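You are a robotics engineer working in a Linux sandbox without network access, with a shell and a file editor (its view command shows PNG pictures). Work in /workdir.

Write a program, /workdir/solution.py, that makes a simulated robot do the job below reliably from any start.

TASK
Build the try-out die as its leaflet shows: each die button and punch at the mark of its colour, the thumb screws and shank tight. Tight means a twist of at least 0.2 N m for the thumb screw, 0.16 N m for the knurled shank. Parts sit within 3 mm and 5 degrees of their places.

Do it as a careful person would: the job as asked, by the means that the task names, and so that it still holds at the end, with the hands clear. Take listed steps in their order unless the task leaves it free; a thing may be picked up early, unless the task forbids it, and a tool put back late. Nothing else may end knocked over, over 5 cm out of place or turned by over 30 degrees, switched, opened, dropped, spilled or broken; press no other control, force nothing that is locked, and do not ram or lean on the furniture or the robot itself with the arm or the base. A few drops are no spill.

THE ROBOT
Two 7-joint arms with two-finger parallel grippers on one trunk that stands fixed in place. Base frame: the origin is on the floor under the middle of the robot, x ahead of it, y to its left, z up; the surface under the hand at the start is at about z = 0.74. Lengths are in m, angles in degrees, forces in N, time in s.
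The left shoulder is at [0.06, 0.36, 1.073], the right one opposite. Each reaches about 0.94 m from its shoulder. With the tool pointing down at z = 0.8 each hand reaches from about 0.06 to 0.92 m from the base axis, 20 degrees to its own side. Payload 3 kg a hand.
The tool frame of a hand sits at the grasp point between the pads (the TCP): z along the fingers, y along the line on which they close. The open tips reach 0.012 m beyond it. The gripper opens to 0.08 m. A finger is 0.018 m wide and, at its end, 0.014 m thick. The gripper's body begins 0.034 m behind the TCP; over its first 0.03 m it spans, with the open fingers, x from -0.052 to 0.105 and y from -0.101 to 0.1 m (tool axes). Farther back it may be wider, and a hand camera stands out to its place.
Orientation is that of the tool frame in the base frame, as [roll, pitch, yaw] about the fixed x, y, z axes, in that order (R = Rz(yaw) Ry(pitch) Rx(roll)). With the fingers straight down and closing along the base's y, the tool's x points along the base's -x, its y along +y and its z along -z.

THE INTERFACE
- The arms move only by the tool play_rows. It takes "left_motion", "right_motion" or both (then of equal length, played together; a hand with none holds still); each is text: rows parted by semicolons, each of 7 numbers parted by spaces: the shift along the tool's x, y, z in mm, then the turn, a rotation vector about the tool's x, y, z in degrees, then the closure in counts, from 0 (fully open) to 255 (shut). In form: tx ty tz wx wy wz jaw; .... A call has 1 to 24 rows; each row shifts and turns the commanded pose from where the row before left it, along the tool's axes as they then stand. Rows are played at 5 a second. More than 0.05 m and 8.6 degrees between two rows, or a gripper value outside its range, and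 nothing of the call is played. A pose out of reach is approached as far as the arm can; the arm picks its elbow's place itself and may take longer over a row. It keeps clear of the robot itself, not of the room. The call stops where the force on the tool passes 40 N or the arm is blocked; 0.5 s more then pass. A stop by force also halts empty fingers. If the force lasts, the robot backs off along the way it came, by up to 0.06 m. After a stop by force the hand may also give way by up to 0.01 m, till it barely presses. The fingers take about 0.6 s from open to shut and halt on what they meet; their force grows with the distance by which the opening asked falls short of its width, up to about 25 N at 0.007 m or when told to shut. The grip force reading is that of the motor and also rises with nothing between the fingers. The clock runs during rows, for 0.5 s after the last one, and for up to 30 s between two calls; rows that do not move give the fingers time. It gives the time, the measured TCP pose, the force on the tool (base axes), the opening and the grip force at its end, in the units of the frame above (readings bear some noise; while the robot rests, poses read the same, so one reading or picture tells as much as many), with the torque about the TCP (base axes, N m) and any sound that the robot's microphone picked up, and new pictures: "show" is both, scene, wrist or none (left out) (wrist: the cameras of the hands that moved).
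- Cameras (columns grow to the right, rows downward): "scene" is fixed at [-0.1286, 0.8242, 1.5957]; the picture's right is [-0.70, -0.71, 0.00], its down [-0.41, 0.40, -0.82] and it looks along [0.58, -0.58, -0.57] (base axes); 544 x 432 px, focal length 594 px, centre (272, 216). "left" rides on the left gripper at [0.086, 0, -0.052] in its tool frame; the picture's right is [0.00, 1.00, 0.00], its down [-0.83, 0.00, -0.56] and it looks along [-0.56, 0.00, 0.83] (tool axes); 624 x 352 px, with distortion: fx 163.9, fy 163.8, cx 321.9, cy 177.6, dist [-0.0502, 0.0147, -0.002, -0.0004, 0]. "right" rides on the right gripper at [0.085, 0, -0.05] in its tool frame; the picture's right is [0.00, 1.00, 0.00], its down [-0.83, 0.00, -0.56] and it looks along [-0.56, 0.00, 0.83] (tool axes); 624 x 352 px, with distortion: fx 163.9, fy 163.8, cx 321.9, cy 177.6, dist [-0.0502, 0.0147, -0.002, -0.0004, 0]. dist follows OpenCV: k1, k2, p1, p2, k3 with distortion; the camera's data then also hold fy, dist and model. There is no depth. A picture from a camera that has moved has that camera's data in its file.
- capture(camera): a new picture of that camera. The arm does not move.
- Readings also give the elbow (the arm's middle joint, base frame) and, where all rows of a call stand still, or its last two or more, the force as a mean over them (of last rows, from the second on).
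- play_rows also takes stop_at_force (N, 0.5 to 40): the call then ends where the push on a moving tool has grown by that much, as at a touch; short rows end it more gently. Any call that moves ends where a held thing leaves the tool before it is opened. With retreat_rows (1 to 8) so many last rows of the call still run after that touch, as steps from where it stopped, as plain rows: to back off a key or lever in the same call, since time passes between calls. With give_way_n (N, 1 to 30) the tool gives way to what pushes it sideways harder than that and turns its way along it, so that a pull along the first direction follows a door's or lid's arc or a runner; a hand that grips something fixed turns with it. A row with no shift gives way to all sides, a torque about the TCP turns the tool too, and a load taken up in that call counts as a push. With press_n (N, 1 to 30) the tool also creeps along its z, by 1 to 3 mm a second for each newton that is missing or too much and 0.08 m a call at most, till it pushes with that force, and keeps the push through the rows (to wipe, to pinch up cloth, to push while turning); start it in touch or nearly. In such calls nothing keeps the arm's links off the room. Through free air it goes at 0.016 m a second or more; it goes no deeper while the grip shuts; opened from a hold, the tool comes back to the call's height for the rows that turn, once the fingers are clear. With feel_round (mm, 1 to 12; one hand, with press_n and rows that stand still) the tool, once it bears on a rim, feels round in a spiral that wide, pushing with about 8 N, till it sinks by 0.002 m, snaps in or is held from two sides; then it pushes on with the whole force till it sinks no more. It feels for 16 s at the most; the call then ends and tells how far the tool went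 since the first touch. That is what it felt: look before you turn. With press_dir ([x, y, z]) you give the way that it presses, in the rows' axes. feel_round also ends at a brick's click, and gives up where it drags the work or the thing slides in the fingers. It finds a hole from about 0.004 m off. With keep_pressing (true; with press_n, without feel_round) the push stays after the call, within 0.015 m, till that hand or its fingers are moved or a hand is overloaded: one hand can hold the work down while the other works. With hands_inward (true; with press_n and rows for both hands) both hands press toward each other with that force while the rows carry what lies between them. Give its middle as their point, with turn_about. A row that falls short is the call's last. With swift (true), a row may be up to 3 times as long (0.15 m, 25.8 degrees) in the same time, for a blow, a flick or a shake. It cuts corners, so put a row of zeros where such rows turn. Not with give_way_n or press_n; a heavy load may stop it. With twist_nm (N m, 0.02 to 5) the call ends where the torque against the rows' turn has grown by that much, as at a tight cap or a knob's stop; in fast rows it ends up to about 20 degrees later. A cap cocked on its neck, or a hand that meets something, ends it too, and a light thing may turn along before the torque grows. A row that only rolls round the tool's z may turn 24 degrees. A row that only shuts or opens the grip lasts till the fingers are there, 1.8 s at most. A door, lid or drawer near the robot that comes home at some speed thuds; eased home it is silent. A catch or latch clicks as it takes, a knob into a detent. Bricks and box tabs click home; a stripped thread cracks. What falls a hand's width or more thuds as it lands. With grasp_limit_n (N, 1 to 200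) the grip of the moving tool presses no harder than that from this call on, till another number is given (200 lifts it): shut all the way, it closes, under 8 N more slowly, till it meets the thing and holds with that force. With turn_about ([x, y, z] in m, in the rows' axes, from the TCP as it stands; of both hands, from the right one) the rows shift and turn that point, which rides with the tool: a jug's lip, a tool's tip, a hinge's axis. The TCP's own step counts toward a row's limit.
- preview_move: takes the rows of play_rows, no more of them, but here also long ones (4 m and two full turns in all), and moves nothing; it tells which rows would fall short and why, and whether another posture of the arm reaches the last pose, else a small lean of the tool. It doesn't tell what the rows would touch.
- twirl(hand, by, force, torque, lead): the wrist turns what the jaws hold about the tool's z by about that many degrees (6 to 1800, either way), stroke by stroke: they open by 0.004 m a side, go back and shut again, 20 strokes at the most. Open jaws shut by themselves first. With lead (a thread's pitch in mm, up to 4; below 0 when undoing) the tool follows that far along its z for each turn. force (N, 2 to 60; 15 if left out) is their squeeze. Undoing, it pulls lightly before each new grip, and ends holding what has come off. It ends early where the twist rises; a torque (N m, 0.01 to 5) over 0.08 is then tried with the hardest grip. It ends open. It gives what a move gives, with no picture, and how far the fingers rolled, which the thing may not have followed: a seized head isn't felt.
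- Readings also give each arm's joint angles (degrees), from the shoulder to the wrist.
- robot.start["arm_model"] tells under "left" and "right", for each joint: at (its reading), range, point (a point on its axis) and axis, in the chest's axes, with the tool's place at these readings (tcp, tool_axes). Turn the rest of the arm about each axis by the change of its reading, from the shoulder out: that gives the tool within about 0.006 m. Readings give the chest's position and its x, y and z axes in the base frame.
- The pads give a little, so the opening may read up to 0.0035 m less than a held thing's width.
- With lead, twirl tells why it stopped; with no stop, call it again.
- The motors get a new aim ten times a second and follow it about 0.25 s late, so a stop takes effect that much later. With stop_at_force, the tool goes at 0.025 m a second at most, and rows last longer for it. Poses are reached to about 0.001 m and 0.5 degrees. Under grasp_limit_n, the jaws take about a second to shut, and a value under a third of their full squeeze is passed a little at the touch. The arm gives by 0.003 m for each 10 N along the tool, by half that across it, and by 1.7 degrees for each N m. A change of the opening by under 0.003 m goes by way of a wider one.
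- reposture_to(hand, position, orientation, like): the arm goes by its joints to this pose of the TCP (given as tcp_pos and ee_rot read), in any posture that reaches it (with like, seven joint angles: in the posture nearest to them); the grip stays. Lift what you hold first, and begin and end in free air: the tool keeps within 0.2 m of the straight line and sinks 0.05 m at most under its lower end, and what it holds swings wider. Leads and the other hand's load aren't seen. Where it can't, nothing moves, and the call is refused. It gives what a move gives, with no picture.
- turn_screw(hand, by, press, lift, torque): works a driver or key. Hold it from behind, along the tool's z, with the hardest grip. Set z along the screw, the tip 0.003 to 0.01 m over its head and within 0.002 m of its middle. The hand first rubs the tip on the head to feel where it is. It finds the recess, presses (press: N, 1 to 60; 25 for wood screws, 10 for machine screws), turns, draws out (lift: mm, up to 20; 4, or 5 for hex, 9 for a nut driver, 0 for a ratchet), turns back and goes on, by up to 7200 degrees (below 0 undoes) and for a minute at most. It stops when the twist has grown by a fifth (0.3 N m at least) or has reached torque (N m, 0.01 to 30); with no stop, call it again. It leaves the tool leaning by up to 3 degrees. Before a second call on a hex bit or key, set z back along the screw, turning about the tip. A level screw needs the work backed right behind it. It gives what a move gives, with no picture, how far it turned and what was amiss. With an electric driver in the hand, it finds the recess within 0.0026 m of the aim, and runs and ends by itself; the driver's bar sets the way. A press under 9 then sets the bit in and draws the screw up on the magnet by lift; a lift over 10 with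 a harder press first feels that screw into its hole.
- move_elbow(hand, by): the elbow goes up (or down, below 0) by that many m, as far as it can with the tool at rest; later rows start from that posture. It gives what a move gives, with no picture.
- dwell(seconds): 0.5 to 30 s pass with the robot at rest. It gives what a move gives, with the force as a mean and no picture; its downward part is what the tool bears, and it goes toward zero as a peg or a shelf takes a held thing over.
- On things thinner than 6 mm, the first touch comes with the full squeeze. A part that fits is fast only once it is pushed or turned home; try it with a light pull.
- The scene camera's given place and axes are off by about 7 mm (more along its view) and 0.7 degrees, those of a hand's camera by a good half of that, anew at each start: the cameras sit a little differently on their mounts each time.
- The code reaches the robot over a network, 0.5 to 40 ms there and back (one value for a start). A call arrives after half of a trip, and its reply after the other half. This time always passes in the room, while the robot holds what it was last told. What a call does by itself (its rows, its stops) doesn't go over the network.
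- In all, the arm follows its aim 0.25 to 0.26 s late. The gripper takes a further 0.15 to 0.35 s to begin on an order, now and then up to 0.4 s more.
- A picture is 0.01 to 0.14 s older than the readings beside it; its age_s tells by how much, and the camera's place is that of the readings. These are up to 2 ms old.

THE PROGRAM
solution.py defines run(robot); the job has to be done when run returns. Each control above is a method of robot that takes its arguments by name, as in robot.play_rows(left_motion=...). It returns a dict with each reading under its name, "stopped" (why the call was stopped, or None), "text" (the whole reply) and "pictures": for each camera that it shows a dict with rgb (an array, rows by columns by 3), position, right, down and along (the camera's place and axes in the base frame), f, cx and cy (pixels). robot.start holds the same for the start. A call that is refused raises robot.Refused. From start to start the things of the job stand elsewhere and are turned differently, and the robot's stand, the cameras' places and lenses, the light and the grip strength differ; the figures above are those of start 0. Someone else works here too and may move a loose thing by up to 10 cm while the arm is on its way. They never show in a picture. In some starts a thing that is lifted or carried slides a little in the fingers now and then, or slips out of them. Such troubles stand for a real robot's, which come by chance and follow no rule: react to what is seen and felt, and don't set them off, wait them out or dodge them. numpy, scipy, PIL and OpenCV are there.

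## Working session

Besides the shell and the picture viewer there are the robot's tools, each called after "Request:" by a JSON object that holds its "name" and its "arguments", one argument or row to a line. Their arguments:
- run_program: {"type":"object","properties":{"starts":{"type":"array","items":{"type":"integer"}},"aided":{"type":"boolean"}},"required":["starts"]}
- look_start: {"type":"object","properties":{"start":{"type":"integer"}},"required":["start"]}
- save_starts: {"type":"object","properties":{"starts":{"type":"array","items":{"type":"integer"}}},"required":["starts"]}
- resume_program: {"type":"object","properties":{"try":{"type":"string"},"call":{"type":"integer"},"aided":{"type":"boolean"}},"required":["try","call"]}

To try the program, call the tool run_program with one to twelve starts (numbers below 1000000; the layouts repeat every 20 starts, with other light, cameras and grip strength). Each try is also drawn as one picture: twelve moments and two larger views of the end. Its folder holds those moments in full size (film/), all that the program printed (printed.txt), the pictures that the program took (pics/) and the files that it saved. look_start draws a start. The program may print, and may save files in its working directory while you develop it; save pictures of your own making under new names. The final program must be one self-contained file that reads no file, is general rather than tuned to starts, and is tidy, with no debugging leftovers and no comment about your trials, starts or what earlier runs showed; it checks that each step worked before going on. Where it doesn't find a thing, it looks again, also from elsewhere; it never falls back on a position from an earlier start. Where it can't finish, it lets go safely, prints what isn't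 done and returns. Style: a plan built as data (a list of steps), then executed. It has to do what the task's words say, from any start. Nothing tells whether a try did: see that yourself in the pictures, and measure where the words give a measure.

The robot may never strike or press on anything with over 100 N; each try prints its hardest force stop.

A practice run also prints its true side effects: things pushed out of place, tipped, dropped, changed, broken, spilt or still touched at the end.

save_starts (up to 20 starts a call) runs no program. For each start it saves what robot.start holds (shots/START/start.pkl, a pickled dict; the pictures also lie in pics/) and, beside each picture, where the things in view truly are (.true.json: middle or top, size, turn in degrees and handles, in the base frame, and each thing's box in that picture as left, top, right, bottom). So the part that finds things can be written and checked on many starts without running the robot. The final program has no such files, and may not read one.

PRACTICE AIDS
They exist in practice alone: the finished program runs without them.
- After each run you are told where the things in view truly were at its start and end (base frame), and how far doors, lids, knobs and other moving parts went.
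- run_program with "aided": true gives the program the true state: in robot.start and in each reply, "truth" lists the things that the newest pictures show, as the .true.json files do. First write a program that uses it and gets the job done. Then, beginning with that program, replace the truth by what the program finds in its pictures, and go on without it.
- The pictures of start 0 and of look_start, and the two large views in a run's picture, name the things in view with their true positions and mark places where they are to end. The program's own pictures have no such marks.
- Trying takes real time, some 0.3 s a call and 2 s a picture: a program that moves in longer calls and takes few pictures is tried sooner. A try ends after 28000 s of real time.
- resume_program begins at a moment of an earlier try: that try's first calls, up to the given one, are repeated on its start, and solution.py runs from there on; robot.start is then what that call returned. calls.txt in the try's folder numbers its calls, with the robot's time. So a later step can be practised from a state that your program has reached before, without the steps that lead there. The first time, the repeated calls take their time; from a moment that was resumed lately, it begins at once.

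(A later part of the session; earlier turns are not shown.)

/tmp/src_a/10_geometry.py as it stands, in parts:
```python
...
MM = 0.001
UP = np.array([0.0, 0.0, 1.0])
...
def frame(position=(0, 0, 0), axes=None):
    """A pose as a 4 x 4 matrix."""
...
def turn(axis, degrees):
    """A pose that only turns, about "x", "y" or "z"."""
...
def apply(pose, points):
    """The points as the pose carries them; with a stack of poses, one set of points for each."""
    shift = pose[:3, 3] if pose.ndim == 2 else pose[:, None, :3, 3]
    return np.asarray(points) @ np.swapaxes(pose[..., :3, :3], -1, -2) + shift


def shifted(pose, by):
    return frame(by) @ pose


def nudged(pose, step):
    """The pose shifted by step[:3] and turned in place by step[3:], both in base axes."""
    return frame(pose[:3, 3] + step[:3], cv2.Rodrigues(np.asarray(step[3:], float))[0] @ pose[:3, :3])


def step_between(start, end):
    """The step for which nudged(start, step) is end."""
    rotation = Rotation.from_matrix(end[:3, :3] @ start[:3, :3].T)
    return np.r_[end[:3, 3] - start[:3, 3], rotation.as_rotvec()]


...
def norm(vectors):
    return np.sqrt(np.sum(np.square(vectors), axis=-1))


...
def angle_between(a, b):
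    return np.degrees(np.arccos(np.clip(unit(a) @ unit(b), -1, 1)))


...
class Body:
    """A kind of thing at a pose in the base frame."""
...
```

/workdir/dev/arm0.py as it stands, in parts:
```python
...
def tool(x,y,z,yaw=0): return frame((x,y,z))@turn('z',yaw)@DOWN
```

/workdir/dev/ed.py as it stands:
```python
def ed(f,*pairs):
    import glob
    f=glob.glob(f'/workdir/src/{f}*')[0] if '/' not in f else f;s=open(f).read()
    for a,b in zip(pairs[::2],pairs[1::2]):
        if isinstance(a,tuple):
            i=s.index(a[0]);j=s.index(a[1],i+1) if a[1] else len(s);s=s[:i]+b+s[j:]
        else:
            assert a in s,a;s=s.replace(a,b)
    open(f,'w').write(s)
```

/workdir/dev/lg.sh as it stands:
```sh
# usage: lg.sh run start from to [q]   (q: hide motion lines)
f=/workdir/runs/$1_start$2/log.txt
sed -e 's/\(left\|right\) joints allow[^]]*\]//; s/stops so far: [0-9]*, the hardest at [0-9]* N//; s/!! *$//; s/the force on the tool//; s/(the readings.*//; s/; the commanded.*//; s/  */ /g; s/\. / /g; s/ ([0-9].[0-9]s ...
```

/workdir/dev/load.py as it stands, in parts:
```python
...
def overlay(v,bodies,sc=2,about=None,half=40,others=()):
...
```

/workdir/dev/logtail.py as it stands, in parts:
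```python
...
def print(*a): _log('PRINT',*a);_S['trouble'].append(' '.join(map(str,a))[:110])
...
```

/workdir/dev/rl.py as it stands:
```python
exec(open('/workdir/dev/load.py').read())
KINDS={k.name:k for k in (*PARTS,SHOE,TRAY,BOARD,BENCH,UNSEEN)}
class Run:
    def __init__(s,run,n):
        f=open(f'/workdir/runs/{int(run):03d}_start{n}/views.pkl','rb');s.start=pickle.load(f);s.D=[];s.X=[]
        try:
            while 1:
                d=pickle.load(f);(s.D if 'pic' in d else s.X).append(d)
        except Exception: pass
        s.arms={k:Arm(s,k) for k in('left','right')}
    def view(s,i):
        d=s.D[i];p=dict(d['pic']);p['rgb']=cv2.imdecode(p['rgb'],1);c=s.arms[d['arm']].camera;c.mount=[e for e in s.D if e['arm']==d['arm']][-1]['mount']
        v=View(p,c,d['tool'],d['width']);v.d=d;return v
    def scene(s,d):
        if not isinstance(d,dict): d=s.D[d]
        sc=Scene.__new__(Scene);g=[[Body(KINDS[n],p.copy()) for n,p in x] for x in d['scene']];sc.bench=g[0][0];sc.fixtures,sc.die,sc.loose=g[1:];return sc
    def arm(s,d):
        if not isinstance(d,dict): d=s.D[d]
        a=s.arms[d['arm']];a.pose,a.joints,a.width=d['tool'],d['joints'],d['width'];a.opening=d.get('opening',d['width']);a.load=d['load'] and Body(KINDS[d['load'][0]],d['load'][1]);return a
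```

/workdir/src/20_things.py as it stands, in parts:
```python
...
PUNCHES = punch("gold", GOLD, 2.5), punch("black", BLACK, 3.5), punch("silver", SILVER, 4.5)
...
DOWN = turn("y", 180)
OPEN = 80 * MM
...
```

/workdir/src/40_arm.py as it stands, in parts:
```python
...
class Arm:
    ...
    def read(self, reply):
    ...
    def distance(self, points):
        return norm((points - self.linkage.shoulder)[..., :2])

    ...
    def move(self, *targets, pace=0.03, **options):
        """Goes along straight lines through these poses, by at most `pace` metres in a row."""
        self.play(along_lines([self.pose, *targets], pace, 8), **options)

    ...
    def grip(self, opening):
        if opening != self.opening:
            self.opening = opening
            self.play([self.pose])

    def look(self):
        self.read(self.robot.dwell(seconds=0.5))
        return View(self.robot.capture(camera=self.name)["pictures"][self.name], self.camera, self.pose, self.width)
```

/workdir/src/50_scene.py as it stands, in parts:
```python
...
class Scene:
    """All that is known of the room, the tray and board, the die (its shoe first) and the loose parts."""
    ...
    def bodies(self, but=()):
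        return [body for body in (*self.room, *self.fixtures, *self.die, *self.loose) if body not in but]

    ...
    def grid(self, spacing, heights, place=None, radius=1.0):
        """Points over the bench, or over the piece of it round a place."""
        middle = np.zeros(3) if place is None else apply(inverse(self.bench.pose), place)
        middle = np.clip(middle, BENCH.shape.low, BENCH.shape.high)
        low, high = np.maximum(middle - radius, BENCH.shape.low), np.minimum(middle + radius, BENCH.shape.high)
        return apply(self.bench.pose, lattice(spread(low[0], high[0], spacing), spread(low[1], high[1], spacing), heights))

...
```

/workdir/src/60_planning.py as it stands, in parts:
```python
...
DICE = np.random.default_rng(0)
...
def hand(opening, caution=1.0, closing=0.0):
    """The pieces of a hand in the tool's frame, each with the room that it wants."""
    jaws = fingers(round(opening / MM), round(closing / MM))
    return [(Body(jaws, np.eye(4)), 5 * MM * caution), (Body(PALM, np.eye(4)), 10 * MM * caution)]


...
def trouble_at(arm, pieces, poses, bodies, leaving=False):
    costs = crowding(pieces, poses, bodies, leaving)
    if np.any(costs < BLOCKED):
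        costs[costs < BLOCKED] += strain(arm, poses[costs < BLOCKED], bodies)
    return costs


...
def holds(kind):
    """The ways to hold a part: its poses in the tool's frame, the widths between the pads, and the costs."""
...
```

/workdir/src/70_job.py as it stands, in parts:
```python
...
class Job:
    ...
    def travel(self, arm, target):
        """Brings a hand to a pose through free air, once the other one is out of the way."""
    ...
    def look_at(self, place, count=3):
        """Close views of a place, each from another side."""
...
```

```bash
cd /workdir && export OMP_NUM_THREADS=1 && PYTHONPATH=dev python - <<'E'
from ed import ed
ed('70', ('''    def overview(self, scatter=0.0):''','''    def look_at(self'''),'''    def look_from(self, stations):
        """A view from each of these places over the bench, with the camera turned by the angle given with it."""
        bench, views = self.scene.bench.pose, []
        for arm, (place, yaw) in itertools.product(self.arms, stations):
            eye = apply(bench, place)
            if arm is min(self.arms, key=lambda arm: arm.distance(eye)):
                poses = np.array([frame(eye, bench[:3, :3]) @ turn("z", angle) for angle in (yaw, -yaw, 0)])
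                poses = np.concatenate([poses, shifted(poses, UP * 0.04)]) @ DOWN @ frame(-arm.camera.mount[:3, 3])
                for pose in poses[trouble_at(arm, hand(OPEN, 2.5), poses, self.scene.bodies()) < 3][:1]:
                    arm.grip(OPEN)
                    self.travel(arm, pose)
                    views.append(arm.look())
        return views

    def overview(self, scatter=0.0):
        """Views of the whole bench, from over its front edge and from over its middle."""
        shift = DICE.uniform(-scatter, scatter, 3) * (0.5, 1, 0.2)
        front = [(shift + (-0.21, y, 0.21), yaw) for y, yaw in zip(np.arange(-0.5, 0.51, 0.2), itertools.cycle((-25, 25)))]
        middle = [(shift + (0, y, 0.23), -90 if y > 0.05 else 90) for y in np.arange(0.58, -0.5, -0.145)]
        return self.look_from(front + middle)

''','''        self.scene = Scene([arm.look() for arm in self.arms])
''','''        """Finds the bench roughly, then from nearer to its ends, and then all that is on it."""
        for arm in self.arms:
            if self.glances and not self.scene:
                arm.move(nudged(arm.pose, step_between(arm.pose, arm.rest) / 3), stop_at_force=10)
        self.glances += [arm.look() for arm in self.arms]
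        self.scene = Scene(self.glances)
        self.scene = Scene(self.glances + self.look_from([((-0.25, y, 0.3), 0) for y in (0.35, -0.35)]))
''','''        self.fitted = {} ''','''        self.glances = []   # the first views, in which the bench is sought
        self.fitted = {} ''')
E
sh dev/lg.sh 018 45 1024 1140
```

```text
1024.2  view 135
1024.2 find_die die shoe [ 604.4 -118 740 ] y-88.9 t0.0 err [ 0.4 -0 -0.5] trueT 0
1024.2 went_down True black punch [ 604.8 -118.5 779.5] y-88.7 t0.0 err [ 0.8 -0.5 -0 ] trueT 0
1024.2 STEP fit the silver punch cpu 170
1034.4  play_ l 17 [751.8 300.5 844 ] F [-0.3, -0.6, -1.0] w 80.1 [ 1 42 5 92 -4 47 -53.]
1035.5  view 136
1037.2  play_ l 5 [688.6 266.5 847.1] F [0.0, -0.4, 0.6] w 80.1 [ 3 32 6 108 -5 40 -48.]
1038.3  view 137
1040.4  play_ l 7 [787 342.5 843.5] F [-1.0, 0.1, -0.5] w 80.1 [ -6 48 10 82 -9 52 -84.]
1041.5  view 138
1041.5 plan_transfer silver punch [715.3 362.8 740.4] y4.3 t2.0 err [ 1 -2.9 -0.2] trueT 9 left cost 2.6 lean 2 hold [-0 0 58.] y180.0 t180.0 out [ 0 0 70.]
1041.5 take silver punch
1045.2  play_ l 1 [786.8 342.4 843.6] F [-1.0, 0.8, -0.6] w 29.0 [ -6 48 10 82 -9 51 -84.]
1047.1  play_ l 7 [717.9 362.5 868.3] F [0.0, 0.3, 0.3] w 29.0 [ -1 34 2 101 -3 46 -53.]
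1048.2  view 139
1049.2  play_ l 1 stop_=10 [716.3 361 868.5] F [0.2, 0.3, -0.1] w 29.0
1053.1  play_ l 17 stop_=8 [717.4 360.5 798.5] F [0.7, 1.5, -0.5] w 29.0
1053.8  play_ l 1 stop_=10 [716.4 361.3 798.7] F [-0.1, 0.5, 0.4] w 29.0
1054.9  play_ l 1 [716.3 361.6 798.9] F [0.1, -0.4, -0.1] w 14.2 [ -1 41 2 100 -4 40 -53.]
1059.5  play_ l 20 [717.2 361 868 ] F [0.3, 0.4, -0.5] w 14.2 [ -2 34 2 101 -4 46 -53.]
1060.5  view 140
1060.5 lock_on silver punch 0.31
1060.5 check_load silver punch [720.8 355.6 808 ] y-55.7 t0.7 err [ 5 -8.7 -1.5] trueT 9 hold [-8.5 0.1 59.4] y180.0 t178.8
1060.5 put silver punch
1066.4  play_ l 24 [677.5 123.2 903.9] F [0.2, 0.4, -0.1] w 14.2 [21 31 -0 99 0 51 12.]
1071.8  play_ l 24 [ 621.4 -149.6 905.4] F [-0.4, 0.2, -0.7] w 14.2 [45 49 -5 69 6 62 85.]
1072.9  play_ l 3 [ 599.8 -148.7 904.2] F [-0.9, -0.4, 0.0] w 14.2 [46 46 -5 75 6 60 87.]
1073.9  view 141
1073.9 lock_on silver punch 0.35
1073.9 check_load silver punch [ 604.5 -143.2 844.6] y46.3 t0.4 err [ 7.7 6.7 -0.9] trueT 8 hold [-8.5 0.1 59.4] y180.0 t178.8
1073.9 confirm_die die shoe [ 604.2 -117.8 740 ] y-88.9 t0.0 err [ 0.2 0.2 -0.5] trueT 0
1076.1  play_ l 5 stop_=10 [ 600.7 -148.6 893.5] F [-1.1, 0.4, -0.6] w 14.2
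1076.8  play_ l 1 stop_=10 [ 599.9 -148.4 892.9] F [0.1, 0.0, -0.9] w 14.2
1078.7  play_ l 24 give_=2 stop_=10 [ 599.7 -149 888.9] F [0.3, 0.6, 0.7] w 14.2 !! stopped in row 8 (left hand): changed by as much as was asked
1080.2  play_ l 24 give_=2 stop_=10 [ 599.9 -149.1 888.8] F [-0.6, 0.0, 0.4] w 14.2 !! stopped in row 5 (left hand): changed by as much as was asked
1095.2  play_ l 5 press=8 feel_=4 [ 597.7 -152 882.1] F [-0.4, -0.4, 1.9] w 14.1 !! the left tool went since the first touch: [-0.0023, -0.0027, -0.0065] stopped in row 5
1099.7  play_ l 20 give_=2 stop_=10 [ 596.5 -152 847.2] F [-0.8, -1.2, 2.3] w 14.1
1099.7 lower True
1099.7 let_go
1100.9  play_ l 1 [ 596.6 -152.1 846.1] F [0.7, 0.8, 0.6] w 23.7 [47 50 -4 76 6 54 87.]
1102.6  play_ l 5 [ 597.6 -151.3 865.6] F [-0.6, 0.3, 0.4] w 23.7 [47 48 -5 76 5 55 87.] !! heard: thud, thud
1102.6 holds True silver punch [ 605.1 -143.2 779.5] y46.3 t0.0 err [ 8.1 6.8 -66 ] trueT 8 off [0 0 0.]
1104.3  play_ l 1 [ 597.6 -151.3 865.4] F [-0.4, -0.2, 0.3] w 80.1 [47 48 -5 76 5 55 87.]
1105.9  play_ l 5 [639.2 -82.3 884.5] F [0.2, 0.1, 0.1] w 80.1 [44 44 -8 81 7 55 94.]
1107.0  view 142
1109.8  play_ l 10 [674.8 -73.6 884.9] F [0.2, -0.4, 0.1] w 80.1 [34 49 2 72 -2 59 36.]
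1110.8  view 143
1113.0  play_ l 7 [ 574.9 -143.5 885.9] F [-0.3, -0.2, -0.3] w 80.1 [42 42 3 84 -3 54 46.]
1114.0  view 144
1114.0 find_die die shoe [ 603.8 -117.5 740 ] y-88.6 t0.0 err [-0.2 0.5 -0.5] trueT 0
1114.0 went_down False silver punch [ 605.1 -142.9 779.5] y46.3 t0.0 err [130.1 -44.9 803 ] trueT 87
1122.8  play_ l 6 [ 673 -123.1 882.5] F [-0.5, -0.1, 0.2] w 80.1 [38 57 0 58 0 65 53.]
1123.8  view 145
1125.8  play_ l 6 [ 583.6 -165.8 883.6] F [0.1, 0.3, -0.1] w 80.1 [48 47 -5 76 4 57 88.]
1126.8  view 146
1132.5  play_ l 24 [ 623.9 -105.9 884.8] F [0.3, -0.2, 0.5] w 80.1 [ 20 48 27 80 -24 58 -88.]
1135.4  play_ l 12 [640.9 -77.7 884.6] F [-0.4, 0.1, 0.9] w 80.1 [ 8 52 40 80 -36 61 -170.]
1136.8  move_ l 1 by=0.026781466908536 [641 -78.2 884.7] F [-0.2, -0.3, 0.4] w 80.1
1137.8  view 147
1137.8 lock_on die shoe 0.47
1137.8 find_die die shoe [ 603.6 -117.7 740 ] y-88.7 t0.0 err [-0.4 0.3 -0.5] trueT 0
1137.8 find_parts missing ['silver punch']
1137.8 overview
```

```bash
cd /workdir && export OMP_NUM_THREADS=1 && cat > /tmp/q.py <<'E'
exec(open('/workdir/dev/rl.py').read())
R=Run(18,45);V=[R.view(i) for i in range(136,142)];S=R.scene(139);p=next(b for b in S.loose if b.kind is PUNCHES[2])
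for v in V: print([t for t in v.d['truth'] if t['name']=='silver punch'])
H=[Body(PUNCHES[2],v.tool@R.D[141]['load'][1]) for v in V[4:]]
a=[overlay(v,[],4,p.middle,50) for v in V[:4]]+[overlay(v,[],4,h.middle,50) for v,h in zip(V[4:],H)]
b=[overlay(v,[p],4,p.middle,50) for v in V[:4]]+[overlay(v,[h],4,h.middle,50) for v,h in zip(V[4:],H)]
cv2.imwrite('/tmp/a.png',grid(a[:3]+b[:3]+a[3:]+b[3:],3))
E
python /tmp/q.py
```

```text
[{'name': 'silver punch', 'centre': [0.715, 0.365, 0.77], 'size': [0.015, 0.015, 0.059], 'yaw': -47.0, 'tilt': 9, 'foot_top_z': [0.739, 0.8]}]
[{'name': 'silver punch', 'centre': [0.715, 0.365, 0.77], 'size': [0.015, 0.015, 0.059], 'yaw': -47.0, 'tilt': 9, 'foot_top_z': [0.739, 0.8]}]
[{'name': 'silver punch', 'centre': [0.715, 0.365, 0.77], 'size': [0.015, 0.015, 0.059], 'yaw': -47.0, 'tilt': 9, 'foot_top_z': [0.739, 0.8]}]
[{'name': 'silver punch', 'centre': [0.715, 0.365, 0.77], 'size': [0.015, 0.015, 0.059], 'yaw': -47.0, 'tilt': 9, 'foot_top_z': [0.739, 0.8]}]
[{'name': 'silver punch', 'centre': [0.716, 0.364, 0.839], 'size': [0.015, 0.015, 0.059], 'yaw': -47.0, 'tilt': 9, 'foot_top_z': [0.808, 0.869]}]
[{'name': 'silver punch', 'centre': [0.597, -0.15, 0.875], 'size': [0.015, 0.015, 0.059], 'yaw': 55.0, 'tilt': 8, 'foot_top_z': [0.844, 0.906]}]
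```

View /tmp/a.png

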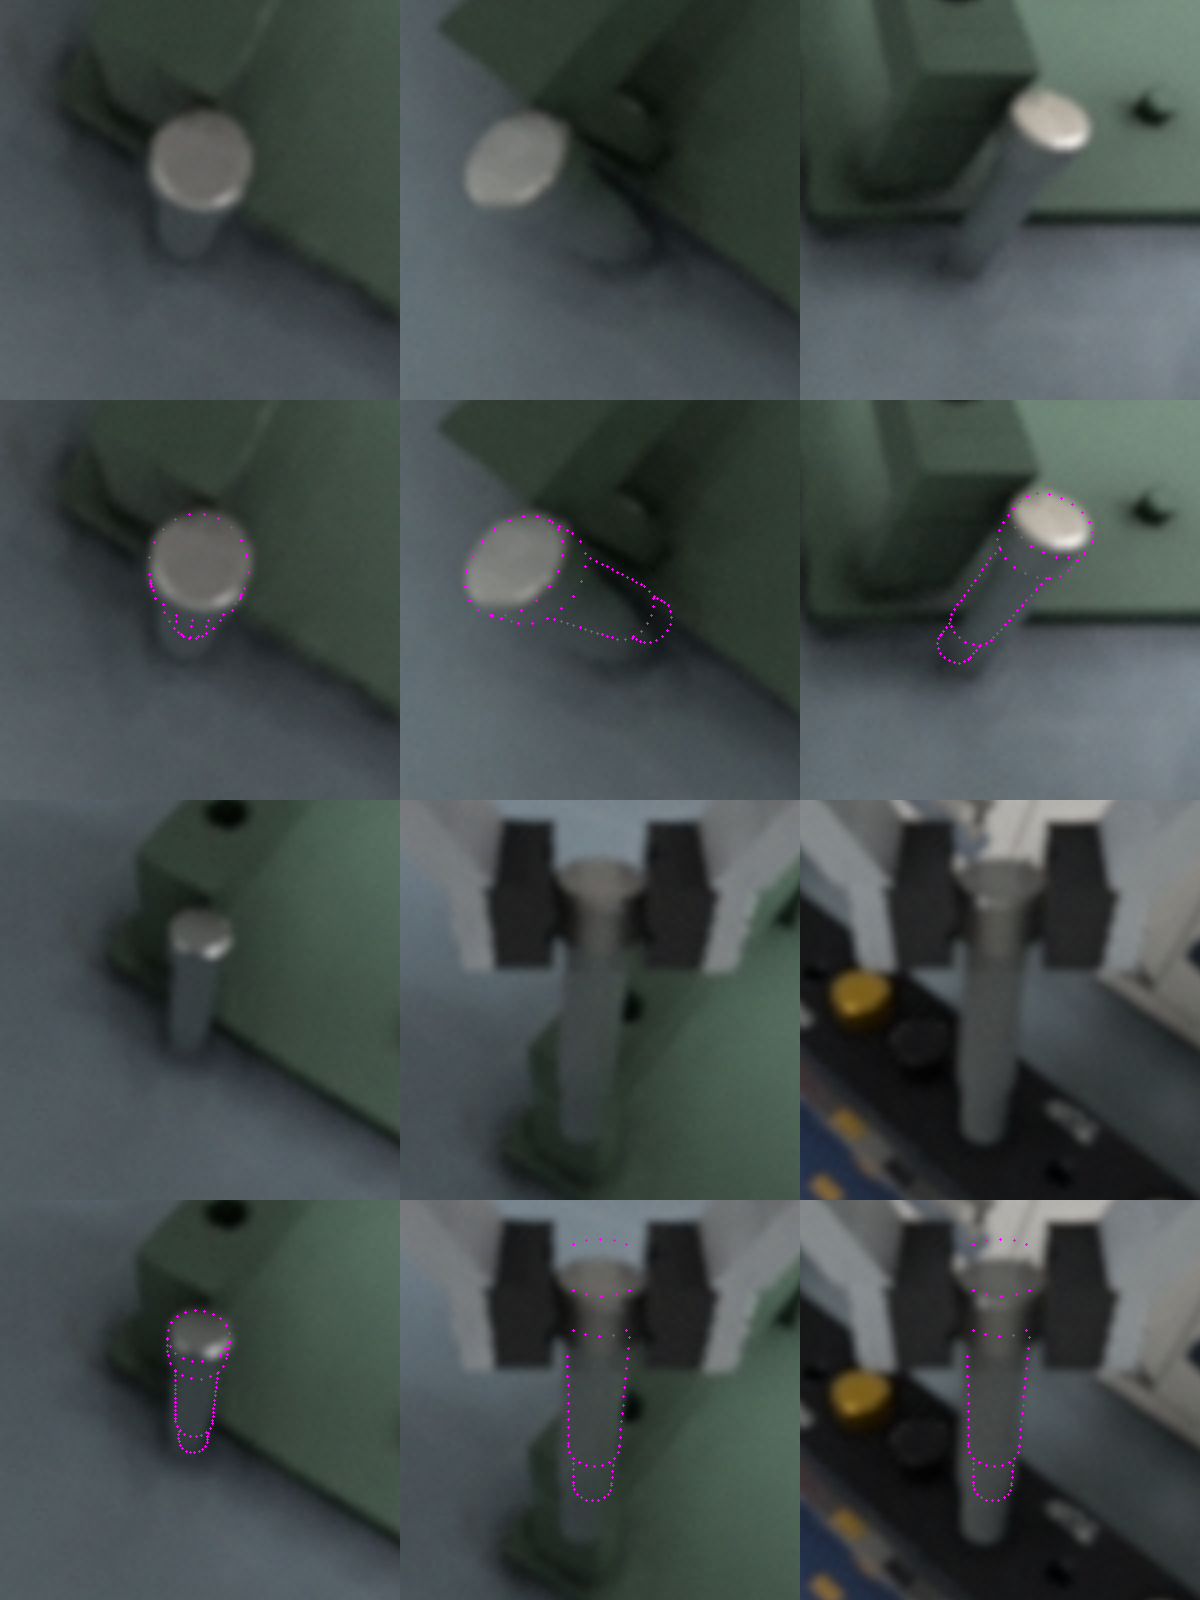

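```bash
cd /workdir && export OMP_NUM_THREADS=1 && cat > dev/h1.py <<'E'
# collect in-hand views
exec(open('/workdir/dev/rl.py').read())
O=[]
for f in sorted(glob.glob('runs/0[12][0-9]_*/views.pkl')):
    r,n=f.split('/')[1].split('_start')
    if int(r)<15: continue
    R=Run(r,n);first=None
    for i,d in enumerate(R.D):
        if not d['load']: first=None;continue
        if first is None: first=d['load'][1]
        k=KINDS[d['load'][0]];b=Body(k,d['tool']@first);T=[t for t in d['truth'] or [] if t['name']==k.name]
        if not T: continue
        t=min(T,key=lambda t:norm(b.middle-t['centre']));e=(t['centre']-b.middle)@d['tool'][:3,:3]/MM;tt=min(t['tilt'],180-t['tilt']) if k.ends_alike else t['tilt'];bt=min(b.tilt,180-b.tilt) if k.ends_alike else b.tilt
        if norm(e)>40: continue
        c=copy=pickle.loads(pickle.dumps(R.arms[d['arm']].camera.__dict__));c['mount']=[x for x in R.D if x['arm']==d['arm']][-1]['mount'];del c['rays']
        O.append(dict(d,id=f'{int(r)}_{n}_{i}',first=first,true=t,e=e,dt=tt-bt,cam=c))
        if norm(e)>2.2 or abs(tt-bt)>2.5: print(O[-1]['id'],k.name,e.round(1),'tilt',tt,round(bt),'lean %.0f'%angle_between(d['tool'][:3,2],-UP))
pickle.dump(O,open('/tmp/holds.pkl','wb'));print(len(O))
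E
python dev/h1.py
```

```text
15_32_63 brass collar [0.1 0.4 3.5] tilt 0 1 lean 1
15_32_81 guide plate [-0.9 -0.   4.2] tilt 0 0 lean 10
15_32_82 guide plate [-0.3  0.1  3.6] tilt 1 1 lean 11
15_40_101 punch plate [-0.5  0.   5.3] tilt 1 1 lean 1
15_40_102 punch plate [-0.6  0.1  5.5] tilt 1 1 lean 1
15_40_108 punch plate [ 0.1 -0.3  3.9] tilt 0 0 lean 0
15_40_135 silver punch [0.4 0.2 3.3] tilt 1 1 lean 1
16_38_113 gold punch [ 0.1 -0.   1.1] tilt 86 89 lean 19
16_38_114 gold punch [-0.2 -0.1  0.8] tilt 3 0 lean 70
16_38_131 silver punch [-1.1 -0.3  1.3] tilt 87 90 lean 30
16_39_136 guide plate [-9.2  0.  -1.5] tilt 0 0 lean 10
16_39_137 guide plate [-8.9 -0.2 -1.7] tilt 1 1 lean 11
16_39_138 guide plate [-8.3 -0.5 -4.5] tilt 1 1 lean 11
17_23_114 punch plate [-0.2  0.5  0.5] tilt 2 5 lean 25
17_25_129 silver punch [ 3.6  0.6 -0.6] tilt 9 0 lean 0
17_25_130 silver punch [ 3.   1.2 -0.7] tilt 10 1 lean 1
17_25_131 silver punch [ 1.4  0.4 -4.9] tilt 9 3 lean 3
17_28_132 silver punch [1.7 0.7 2.9] tilt 100 94 lean 4
17_28_133 silver punch [2.2 0.3 2.6] tilt 7 1 lean 89
17_28_202 top plate [-1.3 -0.4  2.4] tilt 0 1 lean 1
18_33_126 die spring [-2.4 -0.5  1. ] tilt 0 0 lean 80
18_33_144 punch plate [-0.2 -0.2  3.7] tilt 1 0 lean 0
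18_33_162 black punch [0.  0.3 2.5] tilt 0 0 lean 0
18_37_159 thumb screw [ 2.7 -0.1 -0.8] tilt 9 0 lean 0
18_37_160 thumb screw [ 2.   0.1 -1.2] tilt 9 0 lean 0
18_41_168 knurled shank [ 0.1 -0.2 -2.4] tilt 0 0 lean 0
18_45_140 silver punch [ 2.6  0.8 -0.3] tilt 9 2 lean 2
18_45_141 silver punch [2.8 1.1 0.2] tilt 8 1 lean 1
732
```

```bash
cd /workdir && sh dev/lg.sh 018 50 1255 1800 q | grep -v 'lock_on' | cut -c1-175 | head -90
```

```text
1256.6 plan_transfer thumb screw [691 -5 740.] y7.0 t0.0 err [-0 0 0.] trueT 0 left cost 0.0 lean 0 hold [-0 0 37.] y180.0 t180.0 out [ 0 0 30.]
1256.6 take thumb screw
1278.7  play_ l 10 [692.4 -5.3 807.4] F [-0.4, 0.9, 0.4] w 0.0 [29 52 2 80 -2 49 38.] !! stopped in row 10 (left hand): the held thing left the tool
1278.7 PRINT fit the thumb screw: the thumb screw slipped out of the fingers
1278.7 recover
1318.9 plan_transfer thumb screw [701.9 -68.2 782.2] y1.3 t179.3 err [ 0 -0.5 0.2] trueT 180 BLOCKED
1318.9 plan_transfer thumb screw [701.9 -68.2 782.2] y1.3 t179.3 err [ 0 -0.5 0.2] trueT 180 BLOCKED
1318.9 plan_transfer thumb screw [701.9 -68.2 782.2] y1.3 t179.3 err [ 0 -0.5 0.2] trueT 180 BLOCKED
1318.9 plan_transfer thumb screw [701.9 -68.2 782.2] y1.3 t179.3 err [ 0 -0.5 0.2] trueT 180 BLOCKED
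1318.9 plan_transfer thumb screw [701.9 -68.2 782.2] y1.3 t179.3 err [ 0 -0.5 0.2] trueT 180 BLOCKED
1318.9 plan_transfer thumb screw [701.9 -68.2 782.2] y1.3 t179.3 err [ 0 -0.5 0.2] trueT 180 BLOCKED
1318.9 plan_push 9.0 [701.5 -99.4 788.8] y170.6 t158.0 [ 3 19 0.]
1318.9 push thumb screw
1366.5 plan_transfer thumb screw [701.7 -67.5 782.1] y25.2 t179.4 err [-0.3 0.3 0.1] trueT 180 BLOCKED
1366.5 plan_transfer thumb screw [701.7 -67.5 782.1] y25.2 t179.4 err [-0.3 0.3 0.1] trueT 180 BLOCKED
1366.5 plan_transfer thumb screw [701.7 -67.5 782.1] y25.2 t179.4 err [-0.3 0.3 0.1] trueT 180 BLOCKED
1366.5 plan_transfer thumb screw [701.7 -67.5 782.1] y25.2 t179.4 err [-0.3 0.3 0.1] trueT 180 BLOCKED
1366.5 plan_transfer thumb screw [701.7 -67.5 782.1] y25.2 t179.4 err [-0.3 0.3 0.1] trueT 180 BLOCKED
1366.5 plan_transfer thumb screw [701.7 -67.5 782.1] y25.2 t179.4 err [-0.3 0.3 0.1] trueT 180 BLOCKED
1366.5 plan_push 8.6 [692.8 -97 786.1] y163.1 t180.0 [ 6 18 0.]
1366.5 push thumb screw
1404.8 plan_transfer thumb screw [701.8 -67.5 782.1] y4.5 t179.5 err [-0.3 0.6 0.1] trueT 180 BLOCKED
1404.8 plan_transfer thumb screw [701.8 -67.5 782.1] y4.5 t179.5 err [-0.3 0.6 0.1] trueT 180 BLOCKED
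1404.8 plan_transfer thumb screw [701.8 -67.5 782.1] y4.5 t179.5 err [-0.3 0.6 0.1] trueT 180 BLOCKED
1404.8 plan_transfer thumb screw [701.8 -67.5 782.1] y4.5 t179.5 err [-0.3 0.6 0.1] trueT 180 BLOCKED
1404.8 plan_transfer thumb screw [701.8 -67.5 782.1] y4.5 t179.5 err [-0.3 0.6 0.1] trueT 180 BLOCKED
1404.8 plan_transfer thumb screw [701.8 -67.5 782.1] y4.5 t179.5 err [-0.3 0.6 0.1] trueT 180 BLOCKED
1404.8 plan_push 5.9 [676.3 -64.6 755 ] y173.9 t180.0 [19 -2 0.]
1404.8 push thumb screw
1444.2 plan_transfer thumb screw [714.6 -69.1 782 ] y-15.6 t179.5 err [-0.4 0 -0 ] trueT 180 BLOCKED
1444.2 plan_transfer thumb screw [714.6 -69.1 782 ] y-15.6 t179.5 err [-0.4 0 -0 ] trueT 180 BLOCKED
1444.2 plan_transfer thumb screw [714.6 -69.1 782 ] y-15.6 t179.5 err [-0.4 0 -0 ] trueT 180 BLOCKED
1444.2 plan_transfer thumb screw [714.6 -69.1 782 ] y-15.6 t179.5 err [-0.4 0 -0 ] trueT 180 BLOCKED
1444.2 plan_transfer thumb screw [714.6 -69.1 782 ] y-15.6 t179.5 err [-0.4 0 -0 ] trueT 180 BLOCKED
1444.2 plan_transfer thumb screw [714.6 -69.1 782 ] y-15.6 t179.5 err [-0.4 0 -0 ] trueT 180 BLOCKED
1444.2 plan_push 7.8 [714.8 -38.3 754.9] y179.7 t180.0 [ -0 -19 0.]
1444.2 push thumb screw
1483.0 plan_transfer thumb screw [714.2 -83.1 782.3] y-15.6 t179.3 err [ 0 -0.2 0.3] trueT 180 BLOCKED
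1483.0 plan_transfer thumb screw [714.2 -83.1 782.3] y-15.6 t179.3 err [ 0 -0.2 0.3] trueT 180 BLOCKED
1483.0 plan_transfer thumb screw [714.2 -83.1 782.3] y-15.6 t179.3 err [ 0 -0.2 0.3] trueT 180 BLOCKED
1483.0 plan_transfer thumb screw [714.2 -83.1 782.3] y-15.6 t179.3 err [ 0 -0.2 0.3] trueT 180 BLOCKED
1483.0 plan_transfer thumb screw [714.2 -83.1 782.3] y-15.6 t179.3 err [ 0 -0.2 0.3] trueT 180 BLOCKED
1483.0 plan_transfer thumb screw [714.2 -83.1 782.3] y-15.6 t179.3 err [ 0 -0.2 0.3] trueT 180 BLOCKED
1483.0 plan_push 9.8 [ 702.8 -111.8 786.3] y158.5 t180.0 [ 7 18 0.]
1483.0 push thumb screw
1518.8 plan_transfer thumb screw [714.1 -83.2 782.1] y-9.4 t179.5 BLOCKED
1518.8 plan_transfer thumb screw [714.1 -83.2 782.1] y-9.4 t179.5 BLOCKED
1518.8 plan_transfer thumb screw [714.1 -83.2 782.1] y-9.4 t179.5 BLOCKED
1518.8 plan_transfer thumb screw [714.1 -83.2 782.1] y-9.4 t179.5 BLOCKED
1518.8 plan_transfer thumb screw [714.1 -83.2 782.1] y-9.4 t179.5 BLOCKED
1518.8 plan_transfer thumb screw [714.1 -83.2 782.1] y-9.4 t179.5 BLOCKED
1518.8 plan_push 9.1 [ 717.5 -113.7 788.6] y14.7 t158.0 [-16 62 0.]
1518.8 push thumb screw
1585.8 plan_transfer thumb screw [714.1 -83.7 782.2] y0.0 t178.0 err [ 0.6 -0.2 0.3] trueT 180 BLOCKED
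1585.8 plan_transfer thumb screw [714.1 -83.7 782.2] y0.0 t178.0 err [ 0.6 -0.2 0.3] trueT 180 BLOCKED
1585.8 plan_transfer thumb screw [714.1 -83.7 782.2] y0.0 t178.0 err [ 0.6 -0.2 0.3] trueT 180 BLOCKED
1585.8 plan_transfer thumb screw [714.1 -83.7 782.2] y0.0 t178.0 err [ 0.6 -0.2 0.3] trueT 180 BLOCKED
1585.8 plan_transfer thumb screw [714.1 -83.7 782.2] y0.0 t178.0 err [ 0.6 -0.2 0.3] trueT 180 BLOCKED
1585.8 plan_transfer thumb screw [714.1 -83.7 782.2] y0.0 t178.0 err [ 0.6 -0.2 0.3] trueT 180 BLOCKED
1585.8 plan_push 12.6 [735.2 -59.3 788.9] y162.2 t158.0 [-14 -13 0.]
1585.8 push thumb screw
1646.0 plan_transfer thumb screw [713.2 -84.6 782.3] y-10.3 t179.4 err [ 0.2 -0.3 0.3] trueT 180 BLOCKED
1646.0 plan_transfer thumb screw [713.2 -84.6 782.3] y-10.3 t179.4 err [ 0.2 -0.3 0.3] trueT 180 BLOCKED
1646.0 plan_transfer thumb screw [713.2 -84.6 782.3] y-10.3 t179.4 err [ 0.2 -0.3 0.3] trueT 180 BLOCKED
1646.0 plan_transfer thumb screw [713.2 -84.6 782.3] y-10.3 t179.4 err [ 0.2 -0.3 0.3] trueT 180 BLOCKED
1646.0 plan_transfer thumb screw [713.2 -84.6 782.3] y-10.3 t179.4 err [ 0.2 -0.3 0.3] trueT 180 BLOCKED
1646.0 plan_transfer thumb screw [713.2 -84.6 782.3] y-10.3 t179.4 err [ 0.2 -0.3 0.3] trueT 180 BLOCKED
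1646.0 plan_push 8.4 [ 717.5 -114.9 788.8] y16.5 t158.0 [-18 61 0.]
1646.0 push thumb screw
1676.7 PRINT fit the thumb screw: the thumb screw does not come to sit in its place
1676.7 recover
1720.7 plan_transfer thumb screw [713.4 -86 782 ] y-11.5 t179.5 err [ 0.3 -0.1 -0 ] trueT 180 BLOCKED
1720.7 plan_transfer thumb screw [713.4 -86 782 ] y-11.5 t179.5 err [ 0.3 -0.1 -0 ] trueT 180 BLOCKED
1720.7 plan_transfer thumb screw [713.4 -86 782 ] y-11.5 t179.5 err [ 0.3 -0.1 -0 ] trueT 180 BLOCKED
1720.7 plan_transfer thumb screw [713.4 -86 782 ] y-11.5 t179.5 err [ 0.3 -0.1 -0 ] trueT 180 BLOCKED
1720.7 plan_transfer thumb screw [713.4 -86 782 ] y-11.5 t179.5 err [ 0.3 -0.1 -0 ] trueT 180 BLOCKED
1720.7 plan_transfer thumb screw [713.4 -86 782 ] y-11.5 t179.5 err [ 0.3 -0.1 -0 ] trueT 180 BLOCKED
1720.7 plan_push 10.2 [ 718.3 -116.5 788.5] y17.8 t158.0 [-6 18 0.]
1720.7 push thumb screw
1766.3 plan_transfer thumb screw [713.6 -84.9 782.3] y-3.2 t178.4 err [0.7 0.5 0.4] trueT 180 BLOCKED
1766.3 plan_transfer thumb screw [713.6 -84.9 782.3] y-3.2 t178.4 err [0.7 0.5 0.4] trueT 180 BLOCKED
1766.3 plan_transfer thumb screw [713.6 -84.9 782.3] y-3.2 t178.4 err [0.7 0.5 0.4] trueT 180 BLOCKED
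1766.3 plan_transfer thumb screw [713.6 -84.9 782.3] y-3.2 t178.4 err [0.7 0.5 0.4] trueT 180 BLOCKED
1766.3 plan_transfer thumb screw [713.6 -84.9 782.3] y-3.2 t178.4 err [0.7 0.5 0.4] trueT 180 BLOCKED
1766.3 plan_transfer thumb screw [713.6 -84.9 782.3] y-3.2 t178.4 err [0.7 0.5 0.4] trueT 180 BLOCKED
1766.3 plan_push 7.7 [ 714.7 -116.8 788.9] y10.0 t158.0 [-6 33 0.]
1766.3 push thumb screw
1777.8  play_ l 12 [ 627.8 -101.8 869.4] F [0.0, -0.5, -0.5] w 0.0 [ 24 47 22 82 -24 54 -77.] !! stopped in row 5 (left hand): the held thing left the tool
1777.8 PRINT fit the thumb screw: stopped in row 5 (left hand): the held thing left the tool
1777.8 recover
```

```bash
cd /workdir && export OMP_NUM_THREADS=1 && cat > dev/slips.py <<'E'
exec(open('/workdir/dev/rl.py').read())
import re
for f in sorted(glob.glob('runs/0[12][0-9]_*/log.txt')):
    r,n=f.split('/')[1].split('_start');L=open(f).read().split('\n');I=[i for i,l in enumerate(L) if 'PRINT' in l and 'slipped' in l]
    if not I or int(r)<int(sys.argv[1]): continue
    R=Run(r,n)
    for i in I:
        t=float(L[i].split()[0]);name=re.search(': the (.*) slipped',L[i])[1];m=next(l for l in L[i::-1] if 'play_' in l);p=np.array(re.search(r'\[(.*?)\]',m)[1].split(),float)
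        bef=[d for d in R.D if d['t']<t][-1];aft=[d for d in R.D if d['t']>t]
        B=[x for x in bef['truth'] or [] if x['name']==name];b=min(B,key=lambda x:norm(np.array(x['centre'])-bef['tool'][:3,3])) if B else None
        A=[x for d in aft[:8] for x in d['truth'] or [] if x['name']==name and all(x['centre']!=y['centre'] for y in B if y is not b)]
        a=A[0] if A else None
        print(r,n,t,name,'at',p,'from',b and (b['centre'],b['tilt']),'to',a and ((np.array(a['centre'])*1000-p).round(),a['tilt'],'tool',((np.array(a['centre'])*1000-p)@bef['tool'][:3,:3]).round()[:2]))
E
python dev/slips.py 14; ls -d runs/01[4-8]* | wc -l
```

```text
014 35 180.1 gold die button at [567.1 176.3 831.7] from ([0.536, 0.301, 0.75], 0) to (array([-163.,  154., -824.]), 90, 'tool', array([-144., -170.]))
015 24 297.1 silver die button at [611.9 289.1 801.6] from ([0.611, 0.288, 0.762], 0) to (array([  8., -16., -42.]), 90, 'tool', array([ -3., -18.]))
015 32 779.5 guide plate at [ 763.2 -440.7  808.2] from ([0.763, -0.442, 0.767], 0) to (array([ -0.,  -0., -41.]), 0, 'tool', array([-7.,  0.]))
015 32 820.5 guide plate at [ 763.4 -441.5  823.6] from ([0.763, -0.441, 0.767], 0) to (array([  1.,   0., -57.]), 0, 'tool', array([-1., -1.]))
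017 23 420.3 brass collar at [ 453.2 -436.5  875.3] from ([0.394, -0.348, 0.778], 0) to (array([  13.,   42., -127.]), 0, 'tool', array([-62.,  40.]))
017 23 1403.9 thumb screw at [ 421.6 -510.4  819.2] from ([0.459, -0.515, 0.782], 90) to (array([ 34., -75., -59.]), 114, 'tool', array([ 31., -59.]))
018 33 667.1 brass collar at [604.8 131.4 832.2] from ([0.576, 0.132, 0.778], 0) to (array([ 12., -11., -84.]), 180, 'tool', array([-9., 14.]))
018 33 1347.3 top plate at [ 664.5 -389.2  806.4] from ([0.665, -0.389, 0.775], 0) to (array([  4.,   0., -31.]), 0, 'tool', array([-0., -4.]))
018 33 1387.4 top plate at [ 667.7 -389.   802.9] from ([0.669, -0.389, 0.775], 0) to (array([  3.,  -1., -28.]), 0, 'tool', array([-1.,  4.]))
018 33 1436.8 top plate at [ 660.9 -296.1  870. ] from ([0.671, -0.39, 0.805], 1) to (array([  9., -64., -95.]), 0, 'tool', array([102., -11.]))
018 33 1556.8 thumb screw at [705.7 152.3 899.4] from ([0.706, 0.154, 0.791], 1) to (array([   1.,    3., -138.]), 0, 'tool', array([26.,  2.]))
018 50 1278.7 thumb screw at [692.4  -5.3 807.4] from ([0.691, -0.005, 0.761], 0) to (array([ 10., -63., -46.]), 180, 'tool', array([ -2., -63.]))
27
```

```bash
cd /workdir && sh dev/lg.sh 018 33 1325 1480 | grep -v 'lock_on\|view' | cut -c1-175 | grep -v 'w 8[0-9]\.\|w 79\.' | head -60; echo; sh dev/lg.sh 018 36 1330 1600 | grep -v 'view' | cut -c1-200 | tail -32
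```

```text
1331.7 plan_transfer top plate [ 664.5 -389.2 762.1] y88.4 t0.0 err [-0.5 -0.2 0.1] trueT 0 right cost 0.7 lean 0 hold [-0 0 14.] y180.0 t180.0 out [ 0 0 30.]
1331.7 take top plate
1334.3  play_ r 1 [ 685.2 -319.3 834.5] F [0.1, 0.3, -0.1] w 54.0 [ -7 33 11 110 -10 38 10.]
1337.6  play_ r 14 [ 664 -388.7 806.8] F [0.6, 0.0, -0.2] w 54.0 [-28 36 25 114 -26 35 -74.]
1341.3  play_ r 9 stop_=8 [ 664.9 -388.2 775.4] F [-1.2, 0.6, 0.0] w 54.0
1342.0  play_ r 1 stop_=10 [ 664.5 -389.6 775.2] F [-0.3, -0.2, 0.1] w 54.0
1342.7  play_ r 1 stop_=10 [ 664.4 -389.5 776.8] F [-0.1, -0.6, -0.1] w 54.0
1344.3  play_ r 1 [ 664.9 -389.4 776.8] F [0.6, 0.2, 0.0] w 39.9 [-26 40 23 112 -28 33 -73.]
1347.3  play_ r 10 [ 664.5 -389.2 806.4] F [-0.5, 0.4, 0.3] w 0.1 [-28 36 25 113 -25 36 -74.] !! stopped in row 10 (right hand): the held thing left the tool
1347.3 PRINT fit the top plate: the top plate slipped out of the fingers
1347.3 recover
1347.3 let_go
1349.0  play_ r 1 [ 664.5 -389.2 806.4] F [-0.9, 0.6, 0.0] w 10.2 [-28 36 25 113 -25 36 -74.]
1351.1  play_ r 7 [ 664.5 -390.3 846.2] F [0.0, -0.7, -0.5] w 10.2 [-30 32 28 114 -22 39 -76.]
1360.8 find_die die shoe [628.6 -7.8 740 ] y72.4 t0.0 err [ 0.6 0.2 -0.5] trueT 0
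1371.8 plan_transfer top plate [ 668.7 -389.3 761.9] y88.3 t0.0 err [-0.3 -0.3 -0.1] trueT 0 right cost 0.7 lean 0 hold [-0 0 14.] y180.0 t180.0 out [ 0 0 30.]
1371.8 take top plate
1374.7  play_ r 1 [ 629.2 -325.1 838.7] F [-0.1, 0.1, 0.9] w 53.4 [-18 26 21 123 -17 33 -30.]
1379.3  play_ r 20 [ 668.5 -388.8 805.5] F [-0.2, 0.0, -1.4] w 53.4 [ 4 34 -6 113 6 34 85.]
1382.7  play_ r 8 stop_=8 [ 668.3 -390 775.7] F [-0.1, 0.0, -0.9] w 53.4
1383.4  play_ r 1 stop_=10 [ 667.9 -389.2 775.7] F [1.0, -0.2, -0.4] w 53.4
1385.0  play_ r 1 [ 668.5 -388.8 775.9] F [0.4, -0.9, -0.1] w 40.0 [ 4 38 -6 113 7 30 85.]
1387.4  play_ r 10 [ 667.7 -389 802.9] F [0.0, 1.0, 1.1] w 0.0 [ 4 34 -6 114 7 33 84.] !! stopped in row 10 (right hand): the held thing left the tool
1387.4 PRINT fit the top plate: the top plate slipped out of the fingers
1387.4 recover
1387.4 let_go
1389.4  play_ r 1 [ 667.8 -389.1 803 ] F [0.5, -0.1, -0.2] w 9.8 [ 4 34 -6 114 7 33 84.]
1391.5  play_ r 7 [ 667.8 -389.5 842.5] F [-0.7, 0.2, 0.4] w 9.8 [ 4 29 -7 114 6 37 85.]
1400.4 find_die die shoe [628.4 -7.7 740 ] y72.4 t0.0 err [ 0.4 0.3 -0.5] trueT 0
1417.0 plan_transfer top plate [ 671.3 -390 762 ] y88.1 t0.0 err [ 0.3 -0 -0 ] trueT 0 right cost 7.8 lean 30 hold [ 7 0 15.1] y180.0 t150.0 out [ 0 0 30.]
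1417.0 take top plate
1419.7  play_ r 1 [ 705.9 -451.9 838.6] F [0.8, -1.0, 0.7] w 53.6 [-17 36 10 103 -8 42 -18.]
1422.7  play_ r 12 [ 670.5 -392 808.7] F [-1.1, -0.2, -0.7] w 53.6 [ -52 49 45 110 -5 39 -100.]
1424.0  move_ r 1 by=0.04026678787400395 [ 670.4 -391.2 808.8] F [-0.6, 0.5, -0.7] w 53.6
1427.6  play_ r 9 stop_=8 [ 671.6 -391.6 778.6] F [0.0, -0.6, 0.6] w 53.6
1429.2  play_ r 1 [ 671.5 -391.6 778.4] F [0.4, 0.1, -0.1] w 39.8 [ -28 43 21 107 25 40 -120.]
1431.7  play_ r 10 [ 671.3 -391.4 808.7] F [-0.4, -0.5, -1.2] w 39.8 [ -28 38 20 109 26 42 -119.]
1432.7 check_load top plate [ 671.4 -389.9 792.2] y87.8 t0.3 err [0.4 0.1 0.2] trueT 1 hold [ 6.9 0 15 ] y180.0 t150.0
1432.7 put top plate
1436.8  play_ r 24 [ 660.9 -296.1 870 ] F [-1.0, 0.0, 0.1] w 0.1 [ -23 28 25 117 30 38 -109.] !! heard: thud stopped in row 16 (right hand): the held thing left the tool
1436.8 PRINT fit the top plate: the top plate slipped out of the fingers
1436.8 recover
1436.8 let_go
1438.5  play_ r 1 [ 660.8 -297.5 869.9] F [0.0, 0.3, -0.3] w 9.9 [ -23 28 25 117 30 38 -109.]
1440.6  play_ r 7 [ 659.7 -307.4 908.5] F [0.1, -0.5, -0.1] w 9.9 [ -24 24 25 117 30 43 -108.]
1449.5 find_die die shoe [628.5 -8 740 ] y72.4 t0.0 err [ 0.5 -0 -0.5] trueT 0
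1470.4 plan_transfer top plate [ 669.9 -360.2 762.2] y77.3 t0.0 err [-0.1 -0.2 0.2] trueT 0 right cost 4.2 lean 0 hold [-0 0 15.] y180.0 t180.0 out [ 0 0 30.]
1470.4 take top plate
1472.7  play_ r 1 [ 620 -274.6 834.6] F [-0.2, 0.5, -1.2] w 53.6 [ 1 25 7 124 -6 32 -62.]
1474.5  play_ r 6 [ 671.1 -360.5 806.1] F [0.0, -0.1, 0.7] w 53.6 [ -5 34 5 113 -5 33 -74.]
1476.5  play_ r 1 stop_=10 [ 669.5 -359.8 807.7] F [0.0, 0.0, 0.0] w 53.6
1478.8  play_ r 9 stop_=8 [ 669.2 -360.1 777.7] F [0.2, 0.5, -1.0] w 53.6
1479.5  play_ r 1 stop_=10 [ 669.7 -360.1 776.6] F [0.6, 0.5, -1.2] w 53.6

1336.3  play_ l 23 [ 358.9 394.8 1073.9] F [-0.6, -0.1, 0.1] w 79.6 [ -2 -47 -4 159 -3 68 -3.]
1340.4  play_ r 17 [606.5 -95.5 899.6] F [0.2, -0.6, -1.1] w 80.0 [ 20 23 6 114 -4 43 -47.]
1342.0  play_ r 1 [606.5 -95.5 899.6] F [0.2, 0.0, 0.0] w 35.8 [ 20 23 6 114 -3 43 -47.]
1344.1  play_ r 8 stop_=10 [608.3 -95.7 871 ] F [-0.7, 0.1, -0.2] w 35.8
1344.8  play_ r 1 stop_=10 [607.2 -96.3 871 ] F [-0.1, -0.1, 0.2] w 35.8
1345.5  play_ r 1 stop_=10 [608.3 -95.8 870.9] F [-0.4, 0.4, -0.6] w 35.8
1346.2  play_ r 1 stop_=10 [607.4 -96.2 871.1] F [-0.6, -0.6, -0.6] w 35.8
1410.2  twirl r 1 by=1080 force=15 torqu=0.3 lead=1.0 [607.2 -95.6 868.6] F [-0.4, -0.4, -0.2] w 38.3 !! fingers rolled: 1080.0 strokes: 7
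1472.4  twirl r 1 by=1080 force=15 torqu=0.3 lead=1.0 [607.5 -95.7 866 ] F [-0.1, -0.1, -0.6] w 38.3 !! fingers rolled: 900.0 strokes: 6
1547.1  twirl r 1 by=1080 force=15 torqu=0.3 lead=1.0 [605.5 -95.8 864.9] F [-0.1, 0.6, 0.5] w 38.1 !! fingers rolled: 595.0 strokes: 8 stopped: it turns too hard, or the
1549.4  play_ r 8 [606.1 -95.8 905.3] F [0.3, -0.4, 0.6] w 36.2 [ 28 22 -3 114 2 44 31.]
1550.7  play_ r 1 [606 -95.8 905.3] F [-0.4, 0.0, 0.1] w 79.5 [ 28 22 -3 114 2 44 31.]
1552.3  play_ r 5 [677.7 -95.6 920.4] F [-0.8, -0.4, 0.4] w 79.5 [25 31 -2 98 1 52 22.]
1555.7  play_ r 8 [706.8 -96.5 919.3] F [-0.3, 0.0, -0.2] w 79.5 [ 18 36 6 90 -4 55 -20.]
1558.7  play_ r 6 [ 593.4 -122.2 920.3] F [-0.2, 0.2, -0.2] w 79.5 [ 15 17 10 120 -4 43 -33.]
1559.8 find_die die shoe [627.5 -51.9 740 ] y-114.9 t0.0 err [ 0.5 0.1 -0.5] trueT 0
1559.8 PRINT tighten the thumb screw: the thumb screw is not tight
1559.8 recover
1564.0  play_ r 8 [661.1 9.7 887.9] F [0.6, -0.3, -0.1] w 79.5 [ 24 40 10 88 -8 53 -24.]
1567.4  play_ r 8 [677.9 32.7 888.7] F [0.2, 0.6, 0.2] w 79.5 [ 19 46 18 79 -15 58 -65.]
1568.5 find_die die shoe [626.8 -52.1 740 ] y-115.1 t0.0 err [-0.2 -0.1 -0.5] trueT 0
1571.3  play_ r 8 [605.2 -94.9 894.3] F [-0.1, 0.4, -0.8] w 79.5 [ 13 24 14 115 -8 42 -44.]
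1572.4  play_ r 1 [605.2 -95.1 894.4] F [-0.6, 0.0, 0.1] w 36.3 [ 13 24 14 115 -8 42 -44.]
1574.5  play_ r 8 stop_=10 [607 -96.2 864.5] F [-0.1, 0.4, -0.5] w 36.3
1575.2  play_ r 1 stop_=10 [605.7 -95.8 864.5] F [-0.2, 0.5, -1.0] w 36.3
```

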